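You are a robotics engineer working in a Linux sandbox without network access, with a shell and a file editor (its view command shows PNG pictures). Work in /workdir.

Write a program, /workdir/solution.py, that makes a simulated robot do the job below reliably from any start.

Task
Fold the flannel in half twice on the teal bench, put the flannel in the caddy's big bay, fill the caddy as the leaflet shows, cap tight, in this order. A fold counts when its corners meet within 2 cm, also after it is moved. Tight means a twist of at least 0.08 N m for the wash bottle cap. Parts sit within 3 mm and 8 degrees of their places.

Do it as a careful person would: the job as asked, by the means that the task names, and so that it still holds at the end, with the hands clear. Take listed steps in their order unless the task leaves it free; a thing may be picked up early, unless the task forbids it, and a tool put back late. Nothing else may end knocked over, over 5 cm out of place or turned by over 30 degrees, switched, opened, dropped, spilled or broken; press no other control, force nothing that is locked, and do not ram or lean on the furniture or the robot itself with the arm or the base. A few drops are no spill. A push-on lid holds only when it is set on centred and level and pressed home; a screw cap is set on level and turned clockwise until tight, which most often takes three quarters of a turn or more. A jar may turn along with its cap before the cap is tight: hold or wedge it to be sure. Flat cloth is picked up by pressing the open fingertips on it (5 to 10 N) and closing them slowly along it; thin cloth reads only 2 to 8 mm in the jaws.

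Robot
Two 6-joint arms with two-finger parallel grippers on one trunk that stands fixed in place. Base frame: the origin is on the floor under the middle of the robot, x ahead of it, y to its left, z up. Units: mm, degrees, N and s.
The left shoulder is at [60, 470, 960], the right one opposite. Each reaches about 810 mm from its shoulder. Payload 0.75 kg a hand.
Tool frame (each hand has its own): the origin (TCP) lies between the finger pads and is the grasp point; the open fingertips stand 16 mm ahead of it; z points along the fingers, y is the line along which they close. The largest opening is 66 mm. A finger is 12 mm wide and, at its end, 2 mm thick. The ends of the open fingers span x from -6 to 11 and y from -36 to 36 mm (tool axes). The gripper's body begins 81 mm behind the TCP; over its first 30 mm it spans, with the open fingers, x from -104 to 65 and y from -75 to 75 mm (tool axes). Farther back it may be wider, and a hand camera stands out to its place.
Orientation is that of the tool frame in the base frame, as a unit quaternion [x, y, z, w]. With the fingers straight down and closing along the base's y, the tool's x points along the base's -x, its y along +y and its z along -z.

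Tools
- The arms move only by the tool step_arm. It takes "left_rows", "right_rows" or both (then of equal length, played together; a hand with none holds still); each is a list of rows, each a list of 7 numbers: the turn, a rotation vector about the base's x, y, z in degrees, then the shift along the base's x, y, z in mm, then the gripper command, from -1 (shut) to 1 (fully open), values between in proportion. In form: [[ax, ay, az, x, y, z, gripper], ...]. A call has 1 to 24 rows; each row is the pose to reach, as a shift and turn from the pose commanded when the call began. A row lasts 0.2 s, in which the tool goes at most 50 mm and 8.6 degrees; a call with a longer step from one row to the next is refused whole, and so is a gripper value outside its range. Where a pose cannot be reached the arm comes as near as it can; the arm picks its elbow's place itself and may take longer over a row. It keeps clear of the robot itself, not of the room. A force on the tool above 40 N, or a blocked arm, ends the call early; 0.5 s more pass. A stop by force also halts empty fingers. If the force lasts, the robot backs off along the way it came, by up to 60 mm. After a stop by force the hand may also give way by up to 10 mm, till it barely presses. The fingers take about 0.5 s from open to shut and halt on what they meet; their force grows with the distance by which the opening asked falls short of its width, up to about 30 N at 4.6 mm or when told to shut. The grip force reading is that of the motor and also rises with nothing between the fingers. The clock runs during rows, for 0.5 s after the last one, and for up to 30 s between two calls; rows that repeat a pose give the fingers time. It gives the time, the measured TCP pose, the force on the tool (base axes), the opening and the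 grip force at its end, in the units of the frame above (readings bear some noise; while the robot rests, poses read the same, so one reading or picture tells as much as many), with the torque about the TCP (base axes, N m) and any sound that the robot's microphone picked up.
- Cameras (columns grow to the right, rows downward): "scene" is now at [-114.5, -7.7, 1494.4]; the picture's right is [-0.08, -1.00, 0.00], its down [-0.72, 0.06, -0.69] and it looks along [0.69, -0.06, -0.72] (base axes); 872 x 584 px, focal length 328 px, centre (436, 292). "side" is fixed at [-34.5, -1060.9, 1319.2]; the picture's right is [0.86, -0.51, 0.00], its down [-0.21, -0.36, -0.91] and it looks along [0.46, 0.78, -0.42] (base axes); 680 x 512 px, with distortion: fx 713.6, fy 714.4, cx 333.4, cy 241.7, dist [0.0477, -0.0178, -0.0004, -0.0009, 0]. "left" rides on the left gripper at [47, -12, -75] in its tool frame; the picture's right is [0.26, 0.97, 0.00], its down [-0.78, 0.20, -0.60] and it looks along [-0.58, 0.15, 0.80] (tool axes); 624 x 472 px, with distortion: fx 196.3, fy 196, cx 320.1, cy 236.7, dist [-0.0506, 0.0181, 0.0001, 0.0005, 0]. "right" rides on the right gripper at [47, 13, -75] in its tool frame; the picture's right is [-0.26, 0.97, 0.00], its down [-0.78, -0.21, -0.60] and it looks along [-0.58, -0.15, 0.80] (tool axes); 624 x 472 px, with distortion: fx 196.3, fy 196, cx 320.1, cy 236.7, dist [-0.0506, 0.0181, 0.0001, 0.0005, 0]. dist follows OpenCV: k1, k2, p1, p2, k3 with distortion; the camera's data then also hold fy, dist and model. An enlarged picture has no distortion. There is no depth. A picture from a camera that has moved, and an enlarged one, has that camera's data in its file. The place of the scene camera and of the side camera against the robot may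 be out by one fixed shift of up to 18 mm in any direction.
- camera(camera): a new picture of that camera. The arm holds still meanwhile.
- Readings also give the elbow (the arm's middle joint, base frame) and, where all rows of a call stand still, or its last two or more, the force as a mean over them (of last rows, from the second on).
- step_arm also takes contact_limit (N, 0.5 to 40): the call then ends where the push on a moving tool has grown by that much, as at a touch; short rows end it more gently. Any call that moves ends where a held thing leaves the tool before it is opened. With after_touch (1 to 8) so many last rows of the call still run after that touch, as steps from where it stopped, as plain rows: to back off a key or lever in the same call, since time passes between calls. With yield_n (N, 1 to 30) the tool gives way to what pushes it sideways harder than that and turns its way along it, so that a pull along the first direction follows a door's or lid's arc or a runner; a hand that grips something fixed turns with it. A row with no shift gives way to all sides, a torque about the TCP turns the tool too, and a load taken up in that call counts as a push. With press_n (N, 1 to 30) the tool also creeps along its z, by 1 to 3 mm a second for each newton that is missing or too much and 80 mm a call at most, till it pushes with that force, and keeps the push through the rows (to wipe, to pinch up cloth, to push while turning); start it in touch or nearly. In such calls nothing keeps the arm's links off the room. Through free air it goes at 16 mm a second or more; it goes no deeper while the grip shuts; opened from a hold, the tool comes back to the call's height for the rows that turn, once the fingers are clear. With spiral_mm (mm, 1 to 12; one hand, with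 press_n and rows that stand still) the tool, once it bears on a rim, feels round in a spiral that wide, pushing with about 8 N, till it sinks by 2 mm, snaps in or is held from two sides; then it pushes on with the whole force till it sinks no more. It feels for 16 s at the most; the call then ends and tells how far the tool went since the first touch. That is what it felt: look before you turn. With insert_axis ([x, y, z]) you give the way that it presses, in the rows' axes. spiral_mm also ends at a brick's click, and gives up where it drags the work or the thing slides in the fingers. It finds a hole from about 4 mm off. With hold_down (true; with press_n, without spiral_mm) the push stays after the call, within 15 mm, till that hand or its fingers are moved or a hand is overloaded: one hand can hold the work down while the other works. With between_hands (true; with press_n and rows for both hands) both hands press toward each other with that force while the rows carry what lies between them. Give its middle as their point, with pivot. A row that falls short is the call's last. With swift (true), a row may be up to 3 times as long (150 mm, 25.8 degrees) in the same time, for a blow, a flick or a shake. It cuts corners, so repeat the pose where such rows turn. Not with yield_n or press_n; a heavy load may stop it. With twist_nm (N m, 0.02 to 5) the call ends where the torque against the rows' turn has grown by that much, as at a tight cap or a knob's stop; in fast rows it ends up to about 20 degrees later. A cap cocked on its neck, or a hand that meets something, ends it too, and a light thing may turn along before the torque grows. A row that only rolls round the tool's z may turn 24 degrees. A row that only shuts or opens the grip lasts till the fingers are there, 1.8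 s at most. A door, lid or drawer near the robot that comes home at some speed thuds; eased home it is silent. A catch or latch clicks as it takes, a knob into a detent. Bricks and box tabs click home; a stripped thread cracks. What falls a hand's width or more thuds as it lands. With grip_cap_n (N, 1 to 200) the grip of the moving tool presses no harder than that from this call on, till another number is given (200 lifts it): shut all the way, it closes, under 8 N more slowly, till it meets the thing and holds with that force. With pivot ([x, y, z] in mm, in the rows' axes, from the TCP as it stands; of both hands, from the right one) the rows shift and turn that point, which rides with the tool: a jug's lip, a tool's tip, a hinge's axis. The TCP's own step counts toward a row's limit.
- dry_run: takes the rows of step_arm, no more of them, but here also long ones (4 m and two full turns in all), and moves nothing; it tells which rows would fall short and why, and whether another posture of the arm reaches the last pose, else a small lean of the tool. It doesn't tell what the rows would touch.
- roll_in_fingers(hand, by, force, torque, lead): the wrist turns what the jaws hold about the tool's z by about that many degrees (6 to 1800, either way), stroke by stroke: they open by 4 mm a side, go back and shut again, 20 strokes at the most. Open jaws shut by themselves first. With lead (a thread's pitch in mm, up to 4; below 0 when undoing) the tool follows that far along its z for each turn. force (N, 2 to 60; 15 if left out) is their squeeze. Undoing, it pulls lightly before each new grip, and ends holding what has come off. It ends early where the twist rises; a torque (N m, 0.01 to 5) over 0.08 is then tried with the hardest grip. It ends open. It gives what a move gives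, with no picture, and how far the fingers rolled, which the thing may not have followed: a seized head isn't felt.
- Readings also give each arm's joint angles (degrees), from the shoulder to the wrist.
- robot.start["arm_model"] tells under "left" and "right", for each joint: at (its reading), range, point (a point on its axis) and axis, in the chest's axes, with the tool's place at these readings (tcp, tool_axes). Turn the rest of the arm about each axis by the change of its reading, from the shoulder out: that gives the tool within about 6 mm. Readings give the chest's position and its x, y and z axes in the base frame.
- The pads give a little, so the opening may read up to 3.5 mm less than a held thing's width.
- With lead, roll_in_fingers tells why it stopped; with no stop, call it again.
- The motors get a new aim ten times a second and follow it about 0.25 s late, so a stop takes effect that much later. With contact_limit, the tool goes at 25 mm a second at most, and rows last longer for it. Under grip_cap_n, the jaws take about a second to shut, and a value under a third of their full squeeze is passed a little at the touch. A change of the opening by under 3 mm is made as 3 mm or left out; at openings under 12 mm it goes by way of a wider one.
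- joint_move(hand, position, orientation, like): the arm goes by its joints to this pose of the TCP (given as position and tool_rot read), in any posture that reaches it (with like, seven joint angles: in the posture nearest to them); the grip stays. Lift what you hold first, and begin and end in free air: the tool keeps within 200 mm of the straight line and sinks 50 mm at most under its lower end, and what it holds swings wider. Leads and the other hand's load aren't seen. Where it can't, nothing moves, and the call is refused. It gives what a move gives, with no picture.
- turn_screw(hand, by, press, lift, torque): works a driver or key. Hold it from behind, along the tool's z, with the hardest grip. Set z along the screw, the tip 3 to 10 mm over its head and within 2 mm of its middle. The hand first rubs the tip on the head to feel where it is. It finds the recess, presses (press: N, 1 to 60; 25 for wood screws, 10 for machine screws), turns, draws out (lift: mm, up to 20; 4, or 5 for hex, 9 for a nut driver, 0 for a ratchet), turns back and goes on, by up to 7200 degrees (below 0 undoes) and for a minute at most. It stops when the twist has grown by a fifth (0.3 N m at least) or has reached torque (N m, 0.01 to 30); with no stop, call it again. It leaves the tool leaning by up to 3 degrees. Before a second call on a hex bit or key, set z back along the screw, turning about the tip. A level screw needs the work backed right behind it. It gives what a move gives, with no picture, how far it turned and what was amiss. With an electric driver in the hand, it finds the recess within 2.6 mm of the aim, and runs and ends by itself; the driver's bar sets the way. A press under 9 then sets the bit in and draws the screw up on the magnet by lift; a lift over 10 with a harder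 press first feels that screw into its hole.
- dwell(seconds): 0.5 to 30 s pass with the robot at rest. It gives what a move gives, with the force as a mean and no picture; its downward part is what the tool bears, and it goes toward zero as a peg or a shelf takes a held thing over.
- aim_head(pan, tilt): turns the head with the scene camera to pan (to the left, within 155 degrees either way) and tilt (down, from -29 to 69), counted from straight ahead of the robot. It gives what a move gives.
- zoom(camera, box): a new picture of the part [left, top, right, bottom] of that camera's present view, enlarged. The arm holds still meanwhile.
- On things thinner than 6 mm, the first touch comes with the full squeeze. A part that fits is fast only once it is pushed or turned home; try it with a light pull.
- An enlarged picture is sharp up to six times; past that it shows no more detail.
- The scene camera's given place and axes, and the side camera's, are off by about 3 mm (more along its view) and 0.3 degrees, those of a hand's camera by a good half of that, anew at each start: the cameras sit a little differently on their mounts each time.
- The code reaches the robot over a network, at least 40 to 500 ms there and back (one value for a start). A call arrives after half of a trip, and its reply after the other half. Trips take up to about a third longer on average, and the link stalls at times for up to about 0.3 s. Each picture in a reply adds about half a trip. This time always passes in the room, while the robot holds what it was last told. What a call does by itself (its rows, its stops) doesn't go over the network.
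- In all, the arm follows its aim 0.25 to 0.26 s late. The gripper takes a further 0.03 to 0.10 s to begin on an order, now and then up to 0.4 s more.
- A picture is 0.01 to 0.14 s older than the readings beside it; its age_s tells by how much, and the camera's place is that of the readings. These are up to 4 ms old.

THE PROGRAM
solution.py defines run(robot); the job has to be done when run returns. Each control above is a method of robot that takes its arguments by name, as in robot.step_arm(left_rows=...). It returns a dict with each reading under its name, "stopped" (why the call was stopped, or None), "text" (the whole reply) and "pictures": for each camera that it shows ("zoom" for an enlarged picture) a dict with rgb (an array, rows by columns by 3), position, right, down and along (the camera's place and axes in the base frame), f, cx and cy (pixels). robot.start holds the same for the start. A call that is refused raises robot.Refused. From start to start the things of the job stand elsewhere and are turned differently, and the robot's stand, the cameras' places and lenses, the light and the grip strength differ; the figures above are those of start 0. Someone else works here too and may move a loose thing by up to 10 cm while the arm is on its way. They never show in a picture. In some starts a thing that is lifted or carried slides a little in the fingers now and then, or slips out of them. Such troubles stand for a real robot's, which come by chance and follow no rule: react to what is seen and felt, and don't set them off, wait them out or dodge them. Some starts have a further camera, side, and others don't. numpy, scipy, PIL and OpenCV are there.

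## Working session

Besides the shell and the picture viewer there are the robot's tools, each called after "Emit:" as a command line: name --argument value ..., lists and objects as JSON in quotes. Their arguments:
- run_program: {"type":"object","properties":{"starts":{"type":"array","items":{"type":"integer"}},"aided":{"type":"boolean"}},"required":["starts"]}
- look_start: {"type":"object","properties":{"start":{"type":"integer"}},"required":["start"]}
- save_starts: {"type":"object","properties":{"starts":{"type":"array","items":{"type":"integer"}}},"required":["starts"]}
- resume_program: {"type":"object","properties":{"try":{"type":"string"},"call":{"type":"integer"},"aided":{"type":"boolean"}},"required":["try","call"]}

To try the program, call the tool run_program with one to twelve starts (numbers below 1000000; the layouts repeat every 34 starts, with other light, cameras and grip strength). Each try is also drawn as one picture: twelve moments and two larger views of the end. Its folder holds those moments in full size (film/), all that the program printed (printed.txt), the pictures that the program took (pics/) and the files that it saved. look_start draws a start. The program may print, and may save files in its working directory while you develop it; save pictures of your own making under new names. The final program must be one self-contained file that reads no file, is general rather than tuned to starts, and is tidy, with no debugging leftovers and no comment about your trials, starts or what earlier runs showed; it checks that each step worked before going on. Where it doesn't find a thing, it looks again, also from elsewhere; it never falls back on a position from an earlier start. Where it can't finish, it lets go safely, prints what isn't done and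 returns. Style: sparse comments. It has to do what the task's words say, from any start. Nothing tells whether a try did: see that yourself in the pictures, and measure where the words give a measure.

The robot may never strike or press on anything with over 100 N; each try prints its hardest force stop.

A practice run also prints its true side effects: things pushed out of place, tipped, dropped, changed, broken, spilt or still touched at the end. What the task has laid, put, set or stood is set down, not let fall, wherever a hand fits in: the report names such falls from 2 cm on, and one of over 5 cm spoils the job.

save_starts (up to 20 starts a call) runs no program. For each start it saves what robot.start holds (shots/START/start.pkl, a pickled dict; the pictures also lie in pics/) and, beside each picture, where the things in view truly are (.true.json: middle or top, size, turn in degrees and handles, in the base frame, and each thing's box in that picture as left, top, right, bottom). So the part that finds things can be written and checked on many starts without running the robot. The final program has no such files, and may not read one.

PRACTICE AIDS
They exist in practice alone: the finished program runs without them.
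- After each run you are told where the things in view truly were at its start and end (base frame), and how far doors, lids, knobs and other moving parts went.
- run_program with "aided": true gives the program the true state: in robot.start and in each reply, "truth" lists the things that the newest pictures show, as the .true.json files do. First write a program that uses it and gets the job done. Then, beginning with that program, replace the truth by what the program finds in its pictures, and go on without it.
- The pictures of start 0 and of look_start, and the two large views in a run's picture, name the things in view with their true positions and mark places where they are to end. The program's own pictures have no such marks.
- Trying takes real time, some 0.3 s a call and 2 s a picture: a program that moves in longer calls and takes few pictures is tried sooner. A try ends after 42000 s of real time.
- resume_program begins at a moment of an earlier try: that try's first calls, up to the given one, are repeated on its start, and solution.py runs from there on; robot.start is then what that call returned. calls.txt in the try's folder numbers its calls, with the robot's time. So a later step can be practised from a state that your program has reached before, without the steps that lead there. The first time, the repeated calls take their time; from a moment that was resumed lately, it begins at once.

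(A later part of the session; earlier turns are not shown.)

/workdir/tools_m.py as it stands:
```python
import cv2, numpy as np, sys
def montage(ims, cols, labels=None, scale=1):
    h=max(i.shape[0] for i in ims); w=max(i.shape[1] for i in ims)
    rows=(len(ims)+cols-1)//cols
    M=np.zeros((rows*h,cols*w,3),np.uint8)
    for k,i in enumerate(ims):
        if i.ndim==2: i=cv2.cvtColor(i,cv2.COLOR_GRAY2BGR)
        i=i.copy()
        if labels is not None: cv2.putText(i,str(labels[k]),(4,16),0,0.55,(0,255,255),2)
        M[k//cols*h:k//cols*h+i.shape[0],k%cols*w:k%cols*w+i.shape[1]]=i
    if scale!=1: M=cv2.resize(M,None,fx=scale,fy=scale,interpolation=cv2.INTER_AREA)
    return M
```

```bash
cd /workdir && cat src/e_room.py src/f_flannel.py src/m_bench.py; cat dev/corners.py; cat dev/nt.sh
```

```text
# ---------------------------------------------------------------- keeping clear

def lattice(low, high, step):
    axes = [np.linspace(a, b, int((b - a) / step + 1.6)) for a, b in zip(low, high)]
    return np.stack(np.meshgrid(*axes), -1).reshape(-1, 3)


def hand_points(width):
    """Points over the fingers and over the side of the gripper's body that faces them, in the tool frame."""
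    finger = np.concatenate([lattice((-2 - 0.35 * d, 0.085 * d, TIP - d), (9 + 0.27 * d, min(3 + 0.44 * d, 28), TIP - d), 8)
                             for d in (0, 5, 10, 16, 23, 31, 40, 50, 60, 72)]) + vec(0, width / 2, 0)
    return np.concatenate([finger, finger * vec(1, -1, 1), lattice((-19, -76, -90), (19, 76, -73), 16),
                           lattice((19, -27, -90), (64, 27, -70), 14), lattice((-116, -22, -125), (-40, 22, -92), 19)])


class Solid:
    """A prism on a rounded rectangle, along the z of T."""

    def __init__(self, T, a, b, low, high, rounding=0.0):
        self.back, self.core, self.span, self.rounding = inv(T), vec(a, b) - rounding, (low, high), rounding

    def distance(self, points):
        p = apply(self.back, points)
        out = np.abs(p[..., :2]) - self.core
        side = np.linalg.norm(np.maximum(out, 0), axis=-1) + np.minimum(out.max(-1), 0) - self.rounding
        over = np.maximum(self.span[0] - p[..., 2], p[..., 2] - self.span[1])
        return np.where((side > 0) & (over > 0), np.hypot(side, over), np.maximum(side, over))


def clearance(poses, points, solids):
    """For each pose of these points, their least distance from the solids."""
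    poses = np.asarray(poses)
    moved = np.einsum("nij,pj->npi", poses[:, :3, :3], points) + poses[:, None, :3, 3]
    reach = np.linalg.norm(points, axis=1).max() + 30
    least = np.full(len(poses), 30.0)
    for solid in solids:
        near = solid.distance(poses[:, :3, 3]) < reach
        if near.any():
            least[near] = np.minimum(least[near], solid.distance(moved[near]).min(1))
    return least


def caddy_solids(caddy):
    solids = [Solid(caddy @ pose((low + high) / 2 * vec(1, 1, 0)), *(high - low)[:2] / 2, -20, high[2])
              for low, high in SOLIDS]
    return solids + [Solid(caddy @ pose(at * vec(1, 1, 0)), radius, radius, 0, top, radius)
                     for at, radius, top in ((SHORT_PEG, 3.5, 31), (TALL_PEG, 3.5, 43), (SOCKET, 11.5, 28))]


def part_solids(kind, T):
    solids = []
    for piece in kind.pieces:
        a, b = piece[:, :2].max(0)
        solids.append(Solid(T, a, b, piece[:, 2].min(), piece[:, 2].max(), a if abs(piece[:, :2]).sum(1).max() < 1.5 * a
                            and abs(a - b) < 1 else 2))
    return solids


PAGE = box_corners((0, -210, 0), (0, 210, 297))


def spot_leaflet(view, caddy):
    """The pose of the page that leans behind the caddy, counted from the middle of its foot; None if it does not show."""
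    plan = Plan(caddy[:2, 3] + (170, -300), caddy[:2, 3] + (400, 300), 3.0)
    _, strength, light = (plan.warp(view, BENCH, tone)[0] for tone in tones(view))
    white = ndimage.binary_opening(closed((light > 0) & (strength > 0.12) & (strength < 0.45), 2), iterations=2)
    labels, count = ndimage.label(white)
    sizes = ndimage.sum(white, labels, range(count + 1))
    if sizes.max() < 1000:
        return None
    points = plan.xy[labels == sizes.argmax()]
    foot = np.array([points[points[:, 1] == y].min(0) for y in np.unique(points[:, 1])])
    lines = [(np.sum(np.abs(foot @ toward(yaw)[:2] - near) < 4), yaw, near) for yaw in range(-20, 21)
             for near in [np.percentile(foot @ toward(yaw)[:2], 15) + 1]]
    _, yaw, near = max(lines)
    turn = flat_pose(0, 0, yaw)
    local = points @ turn[:2, :2]
    end = local[local[:, 0] < near + 20, 1].min()
    return turn @ pose((near, end + 210, 0), rot((0, 27 * DEG, 0)))
# ---------------------------------------------------------------- seeing the flannel

HALF = 151.5
SQUARE = np.array([[-1, 1, 0], [-1, -1, 0], [1, -1, 0], [1, 1, 0]], float)


def redness(view):
    way, strength, _ = tones(view)
    return strength * np.cos(way * DEG)


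def cream(view, near):
    """How much each pixel looks like one of the flannel's cream lines."""
    way, _, light = tones(view)
    red, ridge = redness(view), light - cv2.GaussianBlur(light, (0, 0), 7 * view.scale(near))
    return (np.clip(np.minimum(red - 0.24, 0.66 - red) / 0.08, 0, 1) * np.clip(ridge / 0.12, 0, 1)
            * (way < -12) * ~view.hidden).astype(np.float32)


def flannel_points(view, low, high, height, least=0.45, step=1.0):
    """The points of the bench's plan that the flannel covers within these bounds."""
    plan = Plan(low, high, step)
    red, valid = plan.warp(view, BENCH + height, redness(view))
    labels, count = ndimage.label(closed(ndimage.binary_opening((red > least) & valid), 7 / step))
    sizes = np.bincount(labels.ravel())[1:]
    points = plan.xy[labels == sizes.argmax() + 1] if count else np.zeros((0, 2))
    return np.c_[points, np.full(len(points), BENCH)]


class Outline:
    """The flannel's outline: its pose, half sizes, and corners from near left round by near right."""

    def __init__(self, points):
        middle, size, turn = cv2.minAreaRect(points[:, :2].astype(np.float32))
        local = apply(inv(flat_pose(*middle, wrap(turn, 90))), points)
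        self.points, self.half = points, np.ptp(local, axis=0) / 2
        self.corners = points[(local @ SQUARE.T).argmax(0)]

    @property
    def yaw(self):
        near_left, near_right, far_right, far_left = self.corners
        return heading(far_left + far_right - near_left - near_right + np.cross(near_left + far_left - near_right - far_right, UP))

    @property
    def T(self):
        return flat_pose(*self.corners.mean(0)[:2], self.yaw)

    def measures(self, along, across, within):
        return np.abs(2 * self.half[:2] - (along, across)).max() < within

    def complete(self):
        """Makes up, from the other three, a corner of the open flannel whose tip is hidden."""
        excess = self.corners.T @ (1, -1, 1, -1)
        for k in (0, 2):
            if excess @ unit(self.corners[k - 2] - self.corners[k]) > 3:
                self.corners[k] -= excess


def laid_on(ends, marks, T):
    """The level pose that lays two ends, which have the pose T within it, on these marks."""
    ends = apply(T, ends)
    turn = flat_pose(0, 0, heading(marks[0] - marks[1]) - heading(ends[0] - ends[1]), 0)
    return pose(marks.mean(0)) @ turn @ pose(-ends.mean(0))


def corner_in(view, guess, ahead, inward, height, inset):
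    """Where the near edge and a side edge meet, going by their first centimetres; None if that does not show."""
    points = flannel_points(view, guess - 70, guess + 70, height, step=0.7)
    if len(points) < 1000:
        return None
    a, b = points @ ahead, points @ inward
    tip = (a + b).argmin()
    near, side = a[np.abs(b - b[tip] - inset) < 6].min(), b[np.abs(a - a[tip] - 18) < 10].min()
    corner = ahead * near + inward * side + UP * BENCH
    beside = corner + UP * height + np.array([inset * inward - 4 * ahead, 18 * ahead - 4 * inward])
    return corner if norm(corner - guess) < 30 and view.sees(view.project(beside)).all() else None


class Pattern:
    """The open flannel's corners and cream lines in its own frame. They show where a layer lies, either side up."""

    def __init__(self, view, outline):
        self.T = outline.T
        plan = Plan(outline.corners.min(0), outline.corners.max(0), 2.5)
        lines = plan.xy[plan.warp(view, BENCH + 2, cream(view, outline.T[:3, 3]))[0] > 0.6]
        self.corners = apply(inv(self.T), outline.corners)
        self.lines = apply(inv(self.T), np.c_[lines, np.full(len(lines), BENCH)])
        across = apply(inv(self.T), outline.points)
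        across = across[np.abs(across[:, 0]) < 8, 1]
        self.middles = np.array([[0, across.max(), 0], [0, across.min(), 0]])

    def patch(self, low, high):
        lines = self.lines[((self.lines[:, :2] > low) & (self.lines[:, :2] < high)).all(1)]
        return lines[::len(lines) // 400 + 1]

    def find(self, view, guess, low, high, reach=22.0):
        """The pose, near guess, of the flat patch between these bounds, and how much of its lines shows there."""
        points = apply(guess, self.patch(low, high))
        middle = points.mean(0)
        like = cv2.GaussianBlur(cream(view, middle), (0, 0), 1.5 * view.scale(middle))
        best, step = np.zeros(3), vec(reach, reach, 8 * DEG)
        for count in (6, 2, 2, 2, 2):
            step = step / count
            draws = best + lattice((-count,) * 3, (count,) * 3, 1) * step
            turned = (points - middle)[:, :2] @ (1, 1j) * np.exp(1j * draws[:, 2:]) + draws[:, :2] @ [[1], [1j]]
            pixels = view.project(middle + np.stack([turned.real, turned.imag, np.zeros(turned.shape)], -1))
            scores = (view.pick(like, pixels) * view.sees(pixels, 0)).mean(1)
            best = draws[scores.argmax()]
        return pose(middle + np.r_[best[:2], 0], rot(UP * best[2])) @ pose(-middle) @ guess, float(scores.max())
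# ---------------------------------------------------------------- getting to know the bench

class Bench:
    """The two arms and the scene camera, brought into one frame by way of the caddy."""

    def __init__(self, robot):
        self.robot = robot
        self.hands = self.left, self.right = Arm(robot, "left"), Arm(robot, "right")
        self.scene_fix = np.eye(4)
        self.caddy = self.area = self.leaflet = None

    def scene(self, around=None):
        """A scene picture, enlarged about these points if any are given."""
        if around is None:
            view = self.wide = View(self.robot.camera(camera="scene")["pictures"]["scene"])
        else:
            self.wide.T = self.scene_fix @ self.wide.told
            view = View(self.robot.zoom(camera="scene", box=self.wide.box_about(around))["pictures"]["zoom"])
        view.T = self.scene_fix @ view.told
        return view

    def rise(self, arm, height):
        if arm.aim[2, 3] < BENCH + height - 10:
            arm.go(arm.raised(arm.aim, height))
        arm.sync()

    def park(self, arm):
        side = np.sign(arm.shoulder[1])
        target = hand_pose(arm.shoulder + vec(270, -20 * side, 80), 0)
        self.rise(arm, 170)
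        if norm(gap(target, arm.T)[:3]) > 40:
            arm.swing(target)

    def park_both(self):
        for arm in self.hands:
            self.park(arm)

    def find_caddy(self):
        """Finds the caddy with the scene camera; the first sight of it fixes that camera's place."""
        self.park_both()
        for pan, tilt in ((-4, 49), (-4, 58), (-25, 49), (20, 49), (-4, 40)):
            first = self.caddy is None
            doubt = vec(12, 12, 11, 0.35 * DEG, 0.35 * DEG, 2 * DEG) if first else vec(8, 8, 1, 0.2 * DEG, 0.2 * DEG, 2 * DEG)
            self.robot.aim_head(pan=pan, tilt=tilt)
            score, rough = spot_caddy(self.scene())
            if score < 0.25:
                continue
            fit = fit_caddy(self.scene(apply(rough, OUTLINE * 1.12)), rough, np.diag(doubt ** 2))
            note('survey', score, fit.share, fit.count, fit.T[:3, 3], rotvec_of(fit.T[:3, :3]) / DEG)  #dev
            if fit.share > (0.55 if first else 0.4):
                self.caddy = flat_pose(*fit.T[:2, 3], heading(fit.T[:3, 0]))
                if first:
                    self.scene_fix, self.area = self.caddy @ inv(fit.T), self.caddy[:3, 3].copy()
                    self.wide.T = self.scene_fix @ self.wide.told
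                if self.leaflet is None:
                    self.leaflet = spot_leaflet(self.wide, self.caddy)
                if self.leaflet is not None:
                    return
        raise Trouble("the caddy and its leaflet were not found")

    def follow_caddy(self, view):
        """Brings the caddy's place up to date from a scene view, or else looks for it anew."""
        fit = fit_caddy(view, self.caddy, np.diag(vec(4, 4, 1, 0.2 * DEG, 0.2 * DEG, 1.5 * DEG) ** 2))
        note('follow', fit.share, fit.count, gap(fit.T, self.caddy) / vec(1, 1, 1, DEG, DEG, DEG))  #dev
        if fit.share < 0.55:
            return self.find_caddy()
        self.caddy = flat_pose(*fit.T[:2, 3], heading(fit.T[:3, 0]))

    def sight(self, arm, view):
        """Corrects an arm's model, and the view, by the caddy in its picture."""
        M = lever(self.caddy[:3, 3] - view.eye)
        fit = fit_caddy(view, self.caddy, M @ arm.camera_cov() @ M.T)
        camera = self.caddy @ inv(fit.T) @ view.T
        note('sight', arm.side, fit.share, fit.count, gap(camera, view.T) / vec(1, 1, 1, DEG, DEG, DEG))  #dev
        if fit.share < 0.55 or fit.count < 120:
            return False
        M = lever(view.eye - self.caddy[:3, 3])
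        arm.learn(camera, M @ np.linalg.inv(fit.info + 1e-6 * np.eye(6)) @ M.T)
        view.T = camera
        return True

    def calibrate(self, arm):
        middle = apply(self.caddy, (-30, 0, 0))
        way, far = arm.bearing(middle), norm((middle - arm.shoulder)[:2])
        good = 0
        for swing, back, height, turn, lean in ((0, 140, 190, 0, 0), (16, 170, 140, 25, 0), (-16, 60, 140, -25, 20),
                                                (0, 230, 130, 0, 25), (8, 40, 150, 45, -8), (-8, 120, 220, -10, 0)):
            p = arm.shoulder + toward(way + swing) * min(far - back, 540 + 2 * lean)
            p[2] = BENCH + height
            facing = heading(middle - p)
            arm.swing(hand_pose(p, way + np.clip(wrap(facing - way) + turn, -70, 70), lean, way + swing))
            view = arm.look()
            arm.find_fingers(view)
            good += self.sight(arm, view)
            if good == 5:
                break
        return good >= 3

    def get_ready(self):
        self.find_caddy()
        for arm in self.hands:
            for _ in range(3):
                if self.calibrate(arm):
                    break
                self.find_caddy()
            else:
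                raise Trouble(f"the {arm.side} hand could not make out the caddy")
            self.park(arm)
        checkpoint(self, 'cal')  #dev
"""corners.py RUN_start ...: true corners relative to B, in the cloth's frame (p: outward along fold-1 direction, q: outward along fold-2 direction, z)"""
from lib import *
import re,ast
for spec in sys.argv[1:]:
    r,s=spec.split('_'); d=run_dir(int(r),int(s)); print('==',spec)
    for f in sorted(glob.glob(d+'/view_*.pkl')):
        k=pickle.load(open(f,'rb'))
        if k.get('what') not in ('flannel','packet','unrolled','pressed','patted','look'): continue
        t=[t for t in k.get('truth') or [] if t['name']=='flannel']
        if not t: continue
        t=t[0]; A,D,C,B=P=np.array(t['own_corners']); c=np.array(t['centre'])
        if norm(A-B)>150: continue
        if norm(B-C)>150:
            q=unit((B-C)*(1,1,0)); p=np.cross(q,UP); p*=np.sign(p@((B+C)/2-c))
            print(f[-7:-4],'%-9s'%k['what'],'A-B',np.round([(A-B)@p,(A-B)@q,A[2]-B[2]]).astype(int),' D-C',np.round([(D-C)@p,-(D-C)@q,D[2]-C[2]]).astype(int))
        else:
            e=unit((P.mean(0)-c)*(1,1,0)); p=rot(UP*-45*DEG)@e; q=rot(UP*45*DEG)@e
            F=np.array([p,q,UP]); Dm=np.linalg.norm(P[:,None]-P[None],axis=2); D2=np.linalg.norm((P[:,None]-P[None])[...,:2],axis=2)
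            print(f[-7:-4],'%-9s'%k['what'],*[n+str(np.round(F@(X-B)).astype(int)).replace('[','[ ').replace('  ',' ').ljust(15) for n,X in zip('ADC',(A,D,C))],'zB %.0f max %.0f (2d %.0f)'%(B[2]-BENCH,Dm.max(),D2.max()))
#!/bin/bash
# nt.sh RUN_start [grep -v pattern]
d=$(ls -d /workdir/runs/$(printf %03d ${1%_*})_start${1#*_})
cat $d/notes.txt | sed 's/^\[\([0-9]*\) [0-9]*s\] */\1 /; s/array(//g; s/[(),]//g; s/  */ /g' | tr -d "'" | grep -Ev "${2:-^zzz}" | grep -Ev '^ |^$' | cut -c1-190
```

```bash
cd /workdir/dev && ./nt.sh 058_13 'settle|press|sight' | head -70; python corners.py 058_13 058_7 058_5; cat kv.py | head -40
```

```text
== 058_13
077 unrolled  A-B [-6  0 16]  D-C [ -2 -19   7]
090 flannel   A-B [-6  1 16]  D-C [ -4 -18   7]
103 flannel   A-B [41  0 30]  D-C [  1 -13   4]
132 unrolled  A[ 53 18 0]      D[ 47 22 14]     C[ 48 17 11]     zB 1 max 56 (2d 56)
147 packet    A[ 53 17 0]      D[ 47 25 13]     C[ 49 17 11]     zB 1 max 56 (2d 56)
165 packet    A[ 42 18 0]      D[ 35 26 13]     C[ 36 18 14]     zB 1 max 46 (2d 46)
182 packet    A[ 41 18 0]      D[ 35 26 12]     C[ 34 18 13]     zB 1 max 45 (2d 45)
200 pressed   A[ 40 22 0]      D[ 31 31 6]      C[ 33 18 4]      zB 1 max 45 (2d 45)
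208 packet    A[ 39 4 0]       D[ 34 -3 14]     C[ 37 -16  6]    zB 9 max 41 (2d 40)
217 packet    A[ 39 5 0]       D[ 34 -2 15]     C[ 36 -15  6]    zB 9 max 40 (2d 39)
277 packet    A[ 39 5 0]       D[ 34 -2 15]     C[ 36 -15  6]    zB 9 max 40 (2d 39)
== 058_7
081 unrolled  A-B [-6 -1 16]  D-C [-2 -6 12]
094 flannel   A-B [-6 -2 16]  D-C [-3 -6 12]
108 flannel   A-B [ 1  7 11]  D-C [ 1 -4  9]
138 unrolled  A[ 8 5 1]        D[ 8 15 10]      C[ 7 6 13]       zB 1 max 20 (2d 17)
153 packet    A[ 8 5 2]        D[ 8 15 10]      C[ 7 6 12]       zB 1 max 20 (2d 17)
172 packet    A[ 8 5 1]        D[ 8 14 10]      C[ 8 6 12]       zB 1 max 19 (2d 16)
191 packet    A[ 7 6 2]        D[ 7 16 10]      C[ 7 7 12]       zB 1 max 20 (2d 17)
212 pressed   A[ 7 5 1]        D[ 5 14 5]       C[ 6 5 6]        zB 1 max 16 (2d 15)
220 packet    A[ 8 3 2]        D[ 6 3 10]       C[  9 -12 11]    zB 9 max 19 (2d 16)
== 058_5
079 unrolled  A-B [3 4 2]  D-C [  1 -10  14]
092 flannel   A-B [7 3 1]  D-C [  2 -10  13]
105 flannel   A-B [7 3 1]  D-C [ 4 -7  9]
167 unrolled  A[ 12 2 -1]      D[ 6 14 1]       C[ 6 2 13]       zB 2 max 17 (2d 15)
184 packet    A[ 13 2 0]       D[ 6 14 1]       C[ 7 2 13]       zB 1 max 17 (2d 15)
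202 packet    A[ 13 3 0]       D[ 7 15 1]       C[ 7 4 13]       zB 1 max 17 (2d 17)
220 packet    A[ 13 3 0]       D[ 6 15 2]       C[ 7 5 12]       zB 1 max 16 (2d 16)
237 pressed   A[ 13 4 0]       D[ 6 15 0]       C[ 7 8 5]        zB 1 max 17 (2d 17)
245 packet    A[ 14 3 0]       D[ 8 16 3]       C[ 14 -7 15]     zB 9 max 27 (2d 24)
253 packet    A[ 14 3 0]       D[ 10 16 2]      C[ 14 -7 15]     zB 9 max 27 (2d 24)
483 packet    A[ 14 3 0]       D[ 9 16 2]       C[ 13 -7 15]     zB 9 max 27 (2d 24)
# kv.py RUN_start cols width calls...   montage of kept views
from lib import *
r,s=sys.argv[1].split('_'); cols,w=int(sys.argv[2]),int(sys.argv[3])
sel=sys.argv[4:]
calls=[int(a) for a in sel if a.isdigit()] or None; whats=[a for a in sel if not a.isdigit()]
ims=[];names=[]
for v,k in kept_views(int(r),int(s),calls):
    if whats and k.get('what') not in whats: continue
    im=bgr(v.rgb)
    for key,col in (('guess',(255,0,0)),('seen',(0,255,0)),('marks',(0,255,255)),('ends',(255,0,255)),('lines',(255,255,255))):
        p=k.get(key)
        if p is not None and np.shape(p)[-1]==3:
            for u in v.project(np.reshape(p,(-1,3))): cv2.circle(im,tuple(int(a) for a in u),1 if key=='lines' else 4,col,-1)
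    ims.append(cv2.resize(im,(w,int(w*.7)),interpolation=cv2.INTER_AREA)); names.append(k['file'][-7:-4]+' '+str(k.get('what')))
save(montage(ims,cols,names,1.0)); print(len(ims))./nt.sh: line 3: printf: 058: invalid octal number
ls: cannot access '/workdir/runs/005_start13': No such file or directory
cat: /notes.txt: No such file or directory
```

```bash
cd /workdir/dev && cat dry.py; cat lib.py
```

```text
# kinematic dry run of the cloth phase for each layout: least clearances by step
from lib import *
import inspect
from scipy.spatial import cKDTree
def note(*a): pass
REC=[]
def body(w): return np.r_[hand_points(w),lattice((-116,-22,-138),(-62,22,-94),11),lattice((-30,-35,-200),(30,35,-100),15),lattice((-19,-76,-100),(19,76,-73),12)]
_cmd=Arm.commands
def commands(self,path,trim=False):
    self.path=list(path); return _cmd(self,path,False)
Arm.commands=commands
def play(moves,**o):
    st=inspect.stack(0)[::-1]; st=[f for f in st if 'src/' in f.filename]; names=[f.function for f in st]; line=[f.lineno for f in st if f.filename.endswith('q_fold.py') and f.function not in ('move','press','hover','gather')][-1:]
    step='/'.join(n for n in names if n in ('first_fold','turn','second_fold','stow','tow','slide','pinch','fold','pat','cross_wall','draw_in','centre','park','let_be','travel'))+str(line)
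    n=len(next(iter(moves.values()))[0])
    for k in range(n):
        for a in moves:
            if len(getattr(a,'path',[]))==n: a.now=a.path[k]
            a.grip=float(np.broadcast_to(moves[a][1],n)[k])
        REC.append((step,[(a.now,a.width) for a in job.hands]))
    for a in moves: a.q=a.goal; a.read=a._chain(a.q)[0]; a.path=[]
import lib; lib.play=play; lib.note=note; lib.tip_height=lambda a:0
Arm.width=property(lambda a:max(3,33*(a.grip+1)))
Arm.value=lambda a,n: vec(0,0,20) if 'force' in n else np.array(a.reply[f"{a.side}_{n}"],float)
Arm.sync=lambda a:None
def rect(T,a,b):
    return Outline(apply(T,lattice((-a,-b,0),(a,b,0),3)))
class Pat:
    corners=SQUARE*HALF; middles=np.array([[0,HALF,0],[0,-HALF,0]])
    def find(s,view,guess,*a): return guess,1.0
    def patch(s,*a): return s.corners
class Dry(Job):
    def scene(s,*a): return None
    def corner(s,arm,guess,ahead,inward,layers,inset=14):
        return None if inspect.stack(0)[1].function=='left_behind' else guess
    def parked(s):
        for a in s.hands: s.park(a)
    def flannel(s,h): s.parked(); return None,s.state
    def packet(s): s.parked(); return s.state,s.quarters
    def tow(s,arm,spot,shift,h): Job.tow(s,arm,spot,shift,h); s.state=Outline(s.state.points+shift)
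    def slide(s,o,end,spots): Job.slide(s,o,end,spots); s.state=rect(end,*o.half[:2]); s.quarters=0
    def fold(s,o,layers,*a):
        Job.fold(s,o,layers,*a); _,far,edge=s.lane
        s.state=rect(flat_pose(far-75,edge+o.half[1]-3),75,o.half[1]); s.quarters=1
    def cross_wall(s,o): Job.cross_wall(s,o); s.state=rect(s.bay@pose((0,20,0)),75,80)
    def centre(s,o): Job.centre(s,o); s.state=rect(s.bay,75,75)
seen=set()
for k in (map(int,sys.argv[1:]) if sys.argv[1:] else range(34)):
    tr={t['name']:t for t in truth(k)}; c=tr['record care caddy']['centre']; key=(round(c[0]/10),round(c[1]/10))
    if key in seen and not sys.argv[1:]: continue
    seen.add(key)
    f=Fake(); f.start=shot(k); job=Dry(f); job.caddy=flat_pose(c[0],c[1]); job.area=job.caddy[:3,3]; job.pattern=Pat()
    job.leaflet=Solid(flat_pose(c[0]+205,c[1]+40)@pose(R=rot((0,27*DEG,0)))@pose((90,0,0)),90,214,0,310)
    for a in job.hands: a.rest(); a.now=a.aim
    P=np.array(tr['flannel']['own_corners'],float); o=Outline(P); job.state=rect(o.T,156,154)
    REC.clear(); job.first_fold(); job.turn(); job.second_fold(); job.stow()
    solids=caddy_solids(job.caddy); slab=Solid(flat_pose(-115,0),300,700,-100,95)
    res={}
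    for step,hands in REC:
        if 'park' in step or os.environ.get('ONLY','') not in step: continue
        pts=[apply(T,body(w)) for T,w in hands]; up=[apply(T,body(w)[body(w)[:,2]<-55]) for T,w in hands]
        d=dict(hh=cKDTree(pts[0]).query(pts[1],distance_upper_bound=60)[0].min() if norm(hands[0][0][:3,3]-hands[1][0][:3,3])<260 else 99)
        for s,p,u,(T,w),a in zip('LR',pts,up,hands,job.hands):
            d[s+'caddy']=min(x.distance(p).min() for x in solids) if T[2,3]<BENCH+120 else 99
            d[s+'leaf']=job.leaflet.distance(p).min(); d[s+'slab']=slab.distance(p).min(); d[s+'low']=u[:,2].min()-BENCH; d[s+'reach']=8-a.stretch(T)
        for n,v in d.items(): res.setdefault(step,{})[n]=min(res.get(step,{}).get(n,99),v)
    print(k,c[:2])
    for step,d in res.items():
        bad={n:round(v) for n,v in d.items() if v<(16 if 'low' in n else 7.5 if 'reach' in n else 9)}
        if bad: print('    ',step,bad)
import sys,glob,os,json,pickle,time
sys.path.insert(0,'/workdir')
from tools_m import montage
for _f in sorted(glob.glob('/workdir/src/[a-y]_*.py')): exec(compile(open(_f).read(),_f,'exec'))
np.set_printoptions(linewidth=200,suppress=True,precision=2)
def load_pic(path):
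    d=json.load(open(path[:-4]+'.json')); d['rgb']=np.ascontiguousarray(cv2.imread(path)[...,::-1]); return d
def shot(k): return pickle.load(open(f'/workdir/shots/{k}/start.pkl','rb'))
def truth(k):
    T={}
    for f in glob.glob(f'/workdir/shots/{k}/pics/*.true.json'):
        for th in json.load(open(f))['things']: T[(th['name'],tuple(th.get('centre',th.get('top'))))]=th
    return list(T.values())
def save(im,name='a'): cv2.imwrite(f'/workdir/tmp/{name}.png',im)
def bgr(a): return np.ascontiguousarray(np.clip(a,0,255).astype(np.uint8)[...,::-1])
def dots(view,px,K=2,box=None,im=None,col=(255,255,255)):
    box=np.array(box if box is not None else [0,0,*view.size]).astype(int)
    if im is None: im=cv2.resize(bgr(view.rgb[box[1]:box[3],box[0]:box[2]]),None,fx=K,fy=K,interpolation=cv2.INTER_CUBIC)
    for u in px: cv2.circle(im,tuple(int(a) for a in (u-box[:2]+.5)*K),1,col,-1)
    return im
def note(*a): print(*a)
def load_log(run):
    d=glob.glob(f'/workdir/runs/{run:03d}_*')[0]
    return d,pickle.load(open(d+'/log.pkl','rb'))
def keep_view(*a,**k): pass
def checkpoint(*a): pass
def cloth_note(*a,**k): pass
class Fake:
    pass
def run_dir(run,start=None): return sorted(glob.glob(f'/workdir/runs/{run:03d}_*'+('start%d'%start if start is not None else '')))[0]
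def kept_views(run,start=None,calls=None):
    """[(view, extras)] for keep_view() calls of a run"""
    d=run_dir(run,start); pics={}
    for f in glob.glob(d+'/pics/*.png'):
        j=json.load(open(f[:-4]+'.json')); pics[f]=j
    out=[]
    for f in sorted(glob.glob(d+'/view_*.pkl')):
        if calls is not None and int(f[-7:-4]) not in calls: continue
        k=pickle.load(open(f,'rb')); v=View.__new__(View); v.__dict__.update(k.pop('view')[1])
        if 'jpg' in v.__dict__:
            import zlib
            v.rgb=cv2.imdecode(v.__dict__.pop('jpg'),1); v.hidden=np.unpackbits(np.frombuffer(zlib.decompress(v.hidden),np.uint8))[:v.rgb[...,0].size].reshape(v.rgb.shape[:2])>0
        if 'rgb' not in v.__dict__:
            g=min(pics,key=lambda g:norm(np.array(pics[g]['position'])-v.told[:3,3])+abs(pics[g]['f']-v.f[0])+abs(pics[g]['cx']-.5-v.c[0]))
            v.rgb=np.ascontiguousarray(cv2.imread(g)[...,::-1])
        if 'hidden' not in v.__dict__: v.hidden=np.zeros(v.rgb.shape[:2],bool)
        k['file']=f; out.append((v,k))
    return out
```

```bash
cd /workdir/dev && sed -i 's/printf %03d ${1%_\*}/printf %03d $((10#${1%_*}))/' nt.sh && ./nt.sh 058_13 'settle|press|sight' | sed -n 1,45p; python kv.py 58_13 3 560 flannel unrolled
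```

```text
7 survey 0.79 0.93 921 [376.06 -67.4 752.68] [ 0.38 0.5 -0.09]
31 CHECKPOINT cal
32 outline [[215.0 347.0] [271.0 53.0] [568.0 104.0] [514.0 399.0]] [315.15 307.82] 10.19
32 TRUE flannel [[224 346 1] [281 50 1] [580 100 1] [523 397 3]] top 4.00 AB 303 DC 303 max 433
36 towed [50.13 0. 0. ] [-8.5 1.2 8.7] 0.51
40 outline [[269.0 394.0] [269.0 95.0] [571.0 92.0] [571.0 389.0]] [305. 310.] -0.38
40 TRUE flannel [[278 393 1] [279 91 1] [583 89 1] [582 387 2]] top 4.00 AB 304 DC 304 max 431
43 corner left [272.69 395.78] [3.63 2.18]
44 corner right [270.29 93.94] [ 1.23 -0.65]
47 tips [left [ 1.56 -0.63 1.3 ] right [1.51 0.46 1.53]]
48 shut 2.70 2.70
49 pinched 2.70 2.70 []
52 corner left [444.96 378.25] [-6.3 -0. ]
53 corner right [448.15 76.18] [ 0. -2.8]
55 corner left [446.36 377.55] [ 1.4 -0.7]
56 corner right [445.35 75.48] [-2.8 -0.7]
57 TRUE over [[404 379 12] [406 81 8] [447 77 1] [444 378 2]] top 27.00 AB 41 DC 42 max 305
57 over 0.81 [[463.1 373.4] [446.9 74.5]] [[-16.7 4.2] [-1.5 0.9]] -9.10 1.96
60 corner left [446.36 377.55] [-0. -0.]
61 corner right [443.95 74.78] [-1.4 -0.7]
62 TRUE over [[393 382 13] [402 88 11] [446 76 1] [444 379 3]] top 30.00 AB 52 DC 47 max 311
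62 over 0.82 [[453.6 379.2] [447.8 80.0]] [[-7.3 -1.7] [-3.8 -5.2]] -5.60 -0.31
65 corner left [445.66 377.55] [-0.7 -0. ]
66 corner right [446.05 75.48] [2.1 0.7]
67 TRUE over [[387 382 13] [393 86 9] [449 77 1] [444 379 3]] top 26.00 AB 58 DC 57 max 311
67 over 0.83 [[450.0 379.7] [447.3 80.4]] [[-4.3 -2.2] [-1.3 -5.0]] -2.85 -0.39
70 corner left [445.66 377.55] [-0. -0.]
71 corner right [446.75 76.18] [0.7 0.7]
72 TRUE over [[385 382 12] [390 84 9] [449 77 1] [444 379 2]] top 26.00 AB 60 DC 60 max 312
72 over 0.84 [[449.3 379.6] [446.5 80.3]] [[-3.6 -2.0] [0.3 -4.1]] -1.72 -0.21
72 CHECKPOINT over1
77 TRUE unrolled [[437 379 17] [448 97 8] [451 78 1] [443 379 1]] top 17.00 AB 17 DC 20 max 302
85 CHECKPOINT fold1
90 outline [[309.0 377.0] [307.0 72.0] [447.0 80.0] [445.0 383.0]] [148.83 309.87] 0.91
90 TRUE flannel [[439 380 17] [448 97 8] [452 79 1] [445 379 1]] top 17.00 AB 17 DC 20 max 302
97 slid [left [-10.3 6.4 7.8] right [ 5.8 10.8 -0.9]]
98 CHECKPOINT turned
103 outline [[294.0 222.0] [314.0 75.0] [629.0 167.0] [591.0 243.0]] [330.51 148.39] 11.57
103 TRUE flannel [[596 159 40] [328 79 5] [316 75 1] [579 196 10]] top 40.00 AB 51 DC 13 max 295
106 corner left [292.36 212.24] [-1.7 -9.36]
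107 corner right [313.23 72.98] [-0.82 -1.62]
109 tips [left [-0.08 2.59 2.58] right [ 2.63 -3.53 1.68]]
110 shut 4.30 7.00
112 corner left None
113 corner right None
6
```

View /workdir/tmp/a.png

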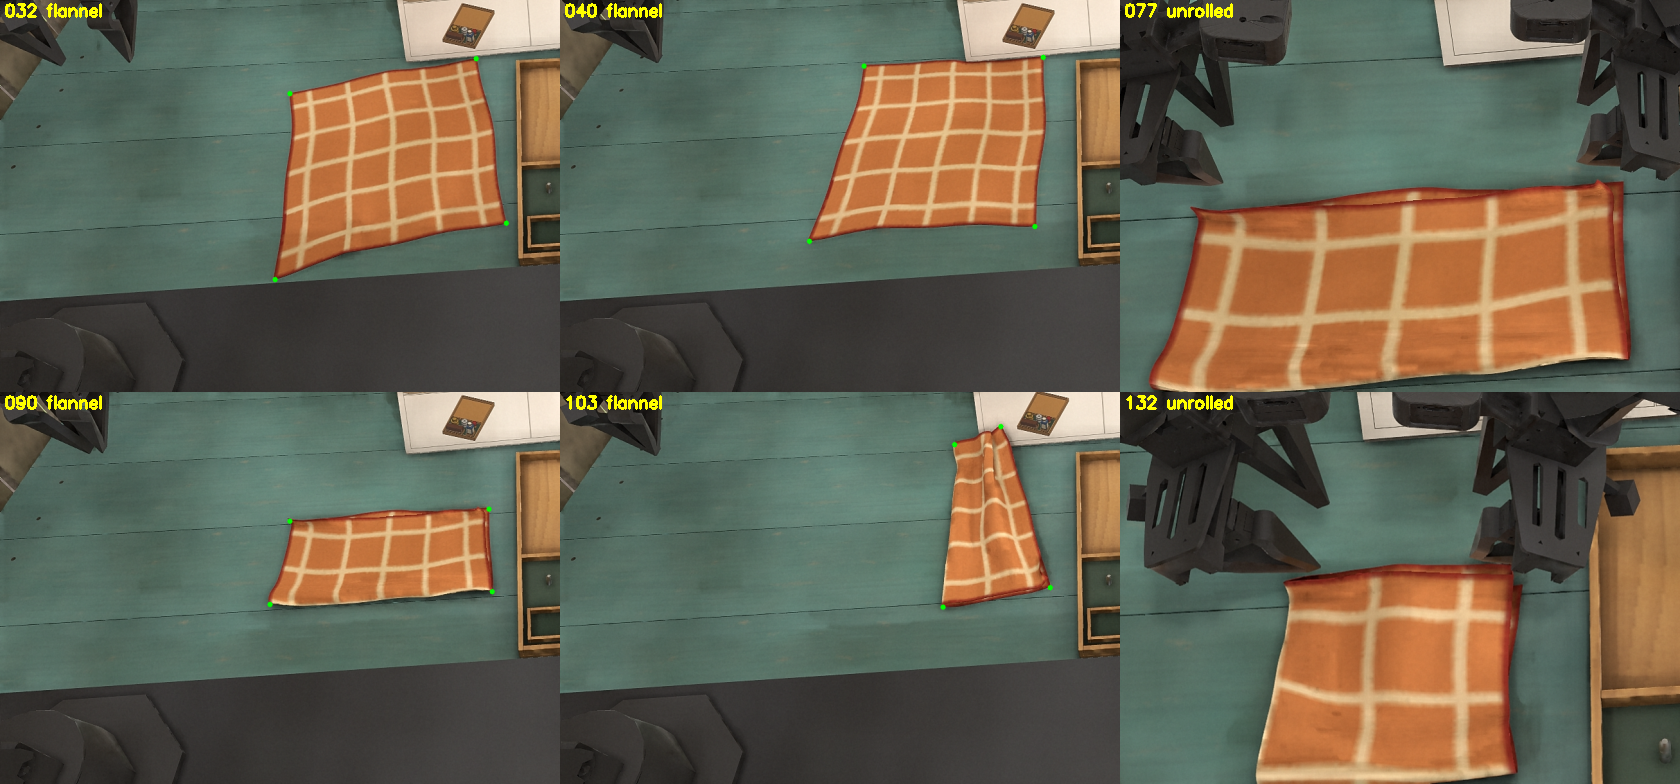

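```bash
cd /workdir/dev && cat ../exp/x1.py; ./nt.sh 058_7 'settle|sight' | awk '$1>=191 && $1<=222'; ./nt.sh 058_5 'settle|sight' | awk '$1>=220 && $1<=246'; cat kv2.py; ls ../runs/061_start7 | head -40
```

```text
def snap(job, what='look'):
    cloth_note(job, job.scene(widened(apply(job.bay, [(0, 60, 0)]), 150)), what)

def cross(self, outline):
    left, right = self.hands
    ahead, inward = toward(outline.yaw), toward(outline.yaw + 90)
    pin, crease = outline.corners[3] - 36 * ahead - 26 * inward, outline.corners[1:3].mean(0) + 9 * inward
    way = self.bay[:3, 1] * (128 - apply(inv(self.bay), pin)[1])
    facings = {left: left.bearing(pin + way) - 10, right: right.bearing(crease) + 10}

    def at(arm, p, height):
        return level_pose(arm, above(p, height), facings[arm], 38 if arm is left else 30)

    def both():
        snap(self)
        for a in self.hands:
            keep_view(a.look(), what='hand')

    self.travel(at(left, pin, 50), arm=left, width=30)
    self.travel(at(right, crease, 50), arm=right, width=42)
    go({left: [at(left, pin, 16)], right: [at(right, crease, 15)]}, speed=60, trim=True)
    self.press(self.hands, 13, 6)
    self.gather([right])
    right.go(at(right, crease + 8 * inward, 30), at(right, crease + 20 * inward, 52), speed=50)
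    note('  crease', right.width); both()
    go({left: [at(left, pin + way * s, 3) for s in (0.55, 1)],
        right: [at(right, crease + way * s + slack * inward, height) for s, slack, height in ((0.55, 20, 52), (1, 12, 30))]}, speed=50)
    both()
    right.set_width(42, 3)
    start = apply(self.bay, (apply(inv(self.bay), crease)[0] + 12, 70, 0))
    right.go(shifted(right.aim, 22 * UP), speed=60)
    both()
    go({left: [at(left, pin + way + 14 * inward, 3)], right: [level_pose(right, above(start, 45), 78, 37)]}, speed=50)
    both()
    right.go(level_pose(right, above(start, 25), 78, 37), speed=50, trim=True)
    self.press([right], 14, 5)
    snap(self)
    left.go(shifted(left.aim, 50 * UP), speed=60)
    both()
    end = apply(self.bay, (12, -53, 0))
    for s in (.2, .4, .6, .8, 1):
        right.go(level_pose(right, above(start + (end - start) * s, 11), 78, 37 * (1 - s)), speed=50)
        note('drag', right.value('wrist_force'), tip_height(right)); snap(self); keep_view(left.look(widened(apply(self.bay, [(40, 90, 10)]), 70)), what='hand')
    right.go(shifted(right.aim, 45 * UP), speed=60)
    snap(self)

def experiment(job):
    outline, _ = job.packet()
    cross(job, outline)
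    job.packet()
191 follow 0.91 900 [-0. -0.07 0.04 -0.03 0.01 -0. ]
191 packet 0.49799395 [[-72.0 299.0] [-93.0 159.0] [59.0 136.0] [65.0 286.0]] [160.47 151.64] -6.21 70.87
191 TRUE packet [[522 207 3] [523 217 11] [522 208 13] [514 202 1]] top 23.00 AB 10 DC 9 max 20
191 CHECKPOINT beside
195 press [left 2.3 push 6.0 f 3.2 [-4.2 2.3] right 2.5 push 6.0 f 3.1 [-6.4 -7.6]]
196 press [left 2.1 push 8.8 f 3.6 [-5.3 2.8] right 1.3 push 8.9 f 2.2 [2.3 3.1]]
197 press [left 2.1 push 11.2 f 4.1 [-3.7 2. ] right 0.9 push 12.7 f 3.5 [0.4 0.7]]
198 press [left 1.8 push 13.1 f 4.5 [-2.9 1.5] right 0.8 push 15.2 f 5.9 [-1.2 -3.5]]
199 press [left 1.8 push 14.6 f 4.7 [-2.3 0.8]]
201 crease 2.90
207 press [right 10.4 push 5.0 f 1.6 [-4.3 -5.5]]
208 press [right 10.0 push 8.4 f 3.0 [-4.2 -4.3]]
209 press [right 9.9 push 10.4 f 2.9 [-5.1 -4. ]]
210 press [right 9.7 push 12.5 f 3.5 [-1.4 -1.2]]
211 press [right 9.4 push 14.0 f 4.7 [-4.7 -3.8]]
212 TRUE pressed [[523 84 2] [522 93 6] [522 84 7] [515 80 1]] top 38.00 AB 9 DC 9 max 16
220 follow 0.90 824 [-0.87 -3.14 0.08 -0.01 0.04 -0.69]
220 packet 0.52211523 [[-73.0 55.0] [-60.0 -81.0] [95.0 -75.0] [78.0 73.0]] [160.31 154.36] 4.46 61.02
220 TRUE packet [[529 -1 11] [527 -1 19] [531 -16 20] [521 -4 9]] top 30.00 AB 9 DC 16 max 19
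220 CHECKPOINT stowed
221 stock bottle 0.79 0.81 118 [ 384.89 -224.93 740.03] [-0. 0. 1.]
221 stock velvet brush 0.80 0.59 153 [ 243.29 -269.47 739.93] [ 0. -0. 1.]
221 stock weight 0.67 0.74 121 [ 518.57 -309.52 739.71] [-0. 0. 1.]
221 stock stylus brush 0.97 0.95 59 [ 401.97 -404.7 739.93] [-0. -0.01 1. ]
221 stock stand 0.95 0.98 111 [ 496.53 -236.79 739.87] [0.01 0. 1. ]
221 stock adapter 0.91 0.87 90 [ 575.84 -392.75 740.03] [ 0. -0. 1.]
221 stock adapter 0.94 0.79 96 [ 321.69 -274.01 739.93] [0. 0.01 1. ]
221 stock cap 0.80 0.91 43 [ 671.02 -216.26 739.9 ] [-0. 0. 1.]
221 pick weight 0.36 tilt 0.00 facing 15.00 29 28 True 30 0
220 follow 0.90 940 [ 0.06 -0.01 -0.08 -0.03 0.01 0. ]
220 packet 0.49912143 [[-112.0 298.0] [-133.0 151.0] [24.0 144.0] [18.0 288.0]] [162. 156.] -3.17 65.42
220 TRUE packet [[622 116 1] [615 128 3] [616 118 13] [609 113 1]] top 26.00 AB 13 DC 14 max 16
220 CHECKPOINT beside
224 press [left 3.9 push 6.0 f 3.6 [-6. 2.5] right 1.6 push 6.0 f 0.9 [-0.6 -0.2]]
225 press [left 3.8 push 8.4 f 1.8 [-2.6 1.9] right 1.1 push 11.1 f 4.6 [2.2 1.7]]
226 press [left 3.5 push 12.6 f 4.5 [-2.8 2.7] right 0.7 push 12.5 f 6.0 [-1. -2.4]]
227 press [left 3.6 push 14.1 f 4.2 [0. 0.3]]
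228 press [left 3.4 push 15.9 f 6.8 [-2.8 2.6]]
230 crease 1.90
236 press [right 11.0 push 5.0 f 4.4 [-7.8 -4.4]]
237 TRUE pressed [[621 0 1] [615 12 1] [615 5 6] [608 -3 1]] top 44.00 AB 13 DC 9 max 17
245 follow 0.89 781 [-0.01 -0.02 -0.16 -0.03 0.03 -0.01]
245 packet 0.502326 [[-70.0 77.0] [-74.0 -76.0] [102.0 -76.0] [101.0 95.0]] [187.29 175.34] 1.28 80.07
245 TRUE packet [[653 -86 9] [646 -74 12] [655 -96 24] [640 -91 9]] top 36.00 AB 14 DC 27 max 27
# kv2.py cols width RUN_start:call,call ... [crop=x0,y0,x1,y1 fractions]
from lib import *
cols,w=int(sys.argv[1]),int(sys.argv[2]); ims=[];names=[]
for a in sys.argv[3:]:
    rs,sel=a.split(':'); r,s=rs.split('_'); sel=sel.split(',')
    calls=[int(x) for x in sel if x.isdigit()] or None; whats=[x for x in sel if not x.isdigit()]
    for v,k in kept_views(int(r),int(s),calls):
        if whats and k.get('what') not in whats: continue
        im=bgr(v.rgb); ims.append(cv2.resize(im,(w,int(w*.68)),interpolation=cv2.INTER_AREA)); names.append(rs+' '+k['file'][-7:-4]+' '+str(k.get('what')))
save(montage(ims,cols,names,1.0)); print(len(ims))
calls.txt
film
film.png
log.pkl
notes.txt
pics
printed.txt
solution.py
view_192.pkl
view_201.pkl
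view_202.pkl
view_203.pkl
view_205.pkl
view_206.pkl
view_207.pkl
view_210.pkl
view_211.pkl
view_212.pkl
view_214.pkl
view_215.pkl
view_216.pkl
view_221.pkl
view_223.pkl
view_224.pkl
view_225.pkl
view_227.pkl
view_228.pkl
view_230.pkl
view_231.pkl
view_233.pkl
view_234.pkl
view_236.pkl
view_237.pkl
view_239.pkl
view_240.pkl
view_242.pkl
view_247.pkl
```

```bash
cd /workdir/dev && python kv2.py 4 480 61_7:201,202,203,205,206,207,210,211,212,214,215,216 && cp ../tmp/a.png ../tmp/b.png && python kv2.py 3 620 58_7:pressed,220 58_5:pressed,245 61_7:221,247
```

```text
12
2
```

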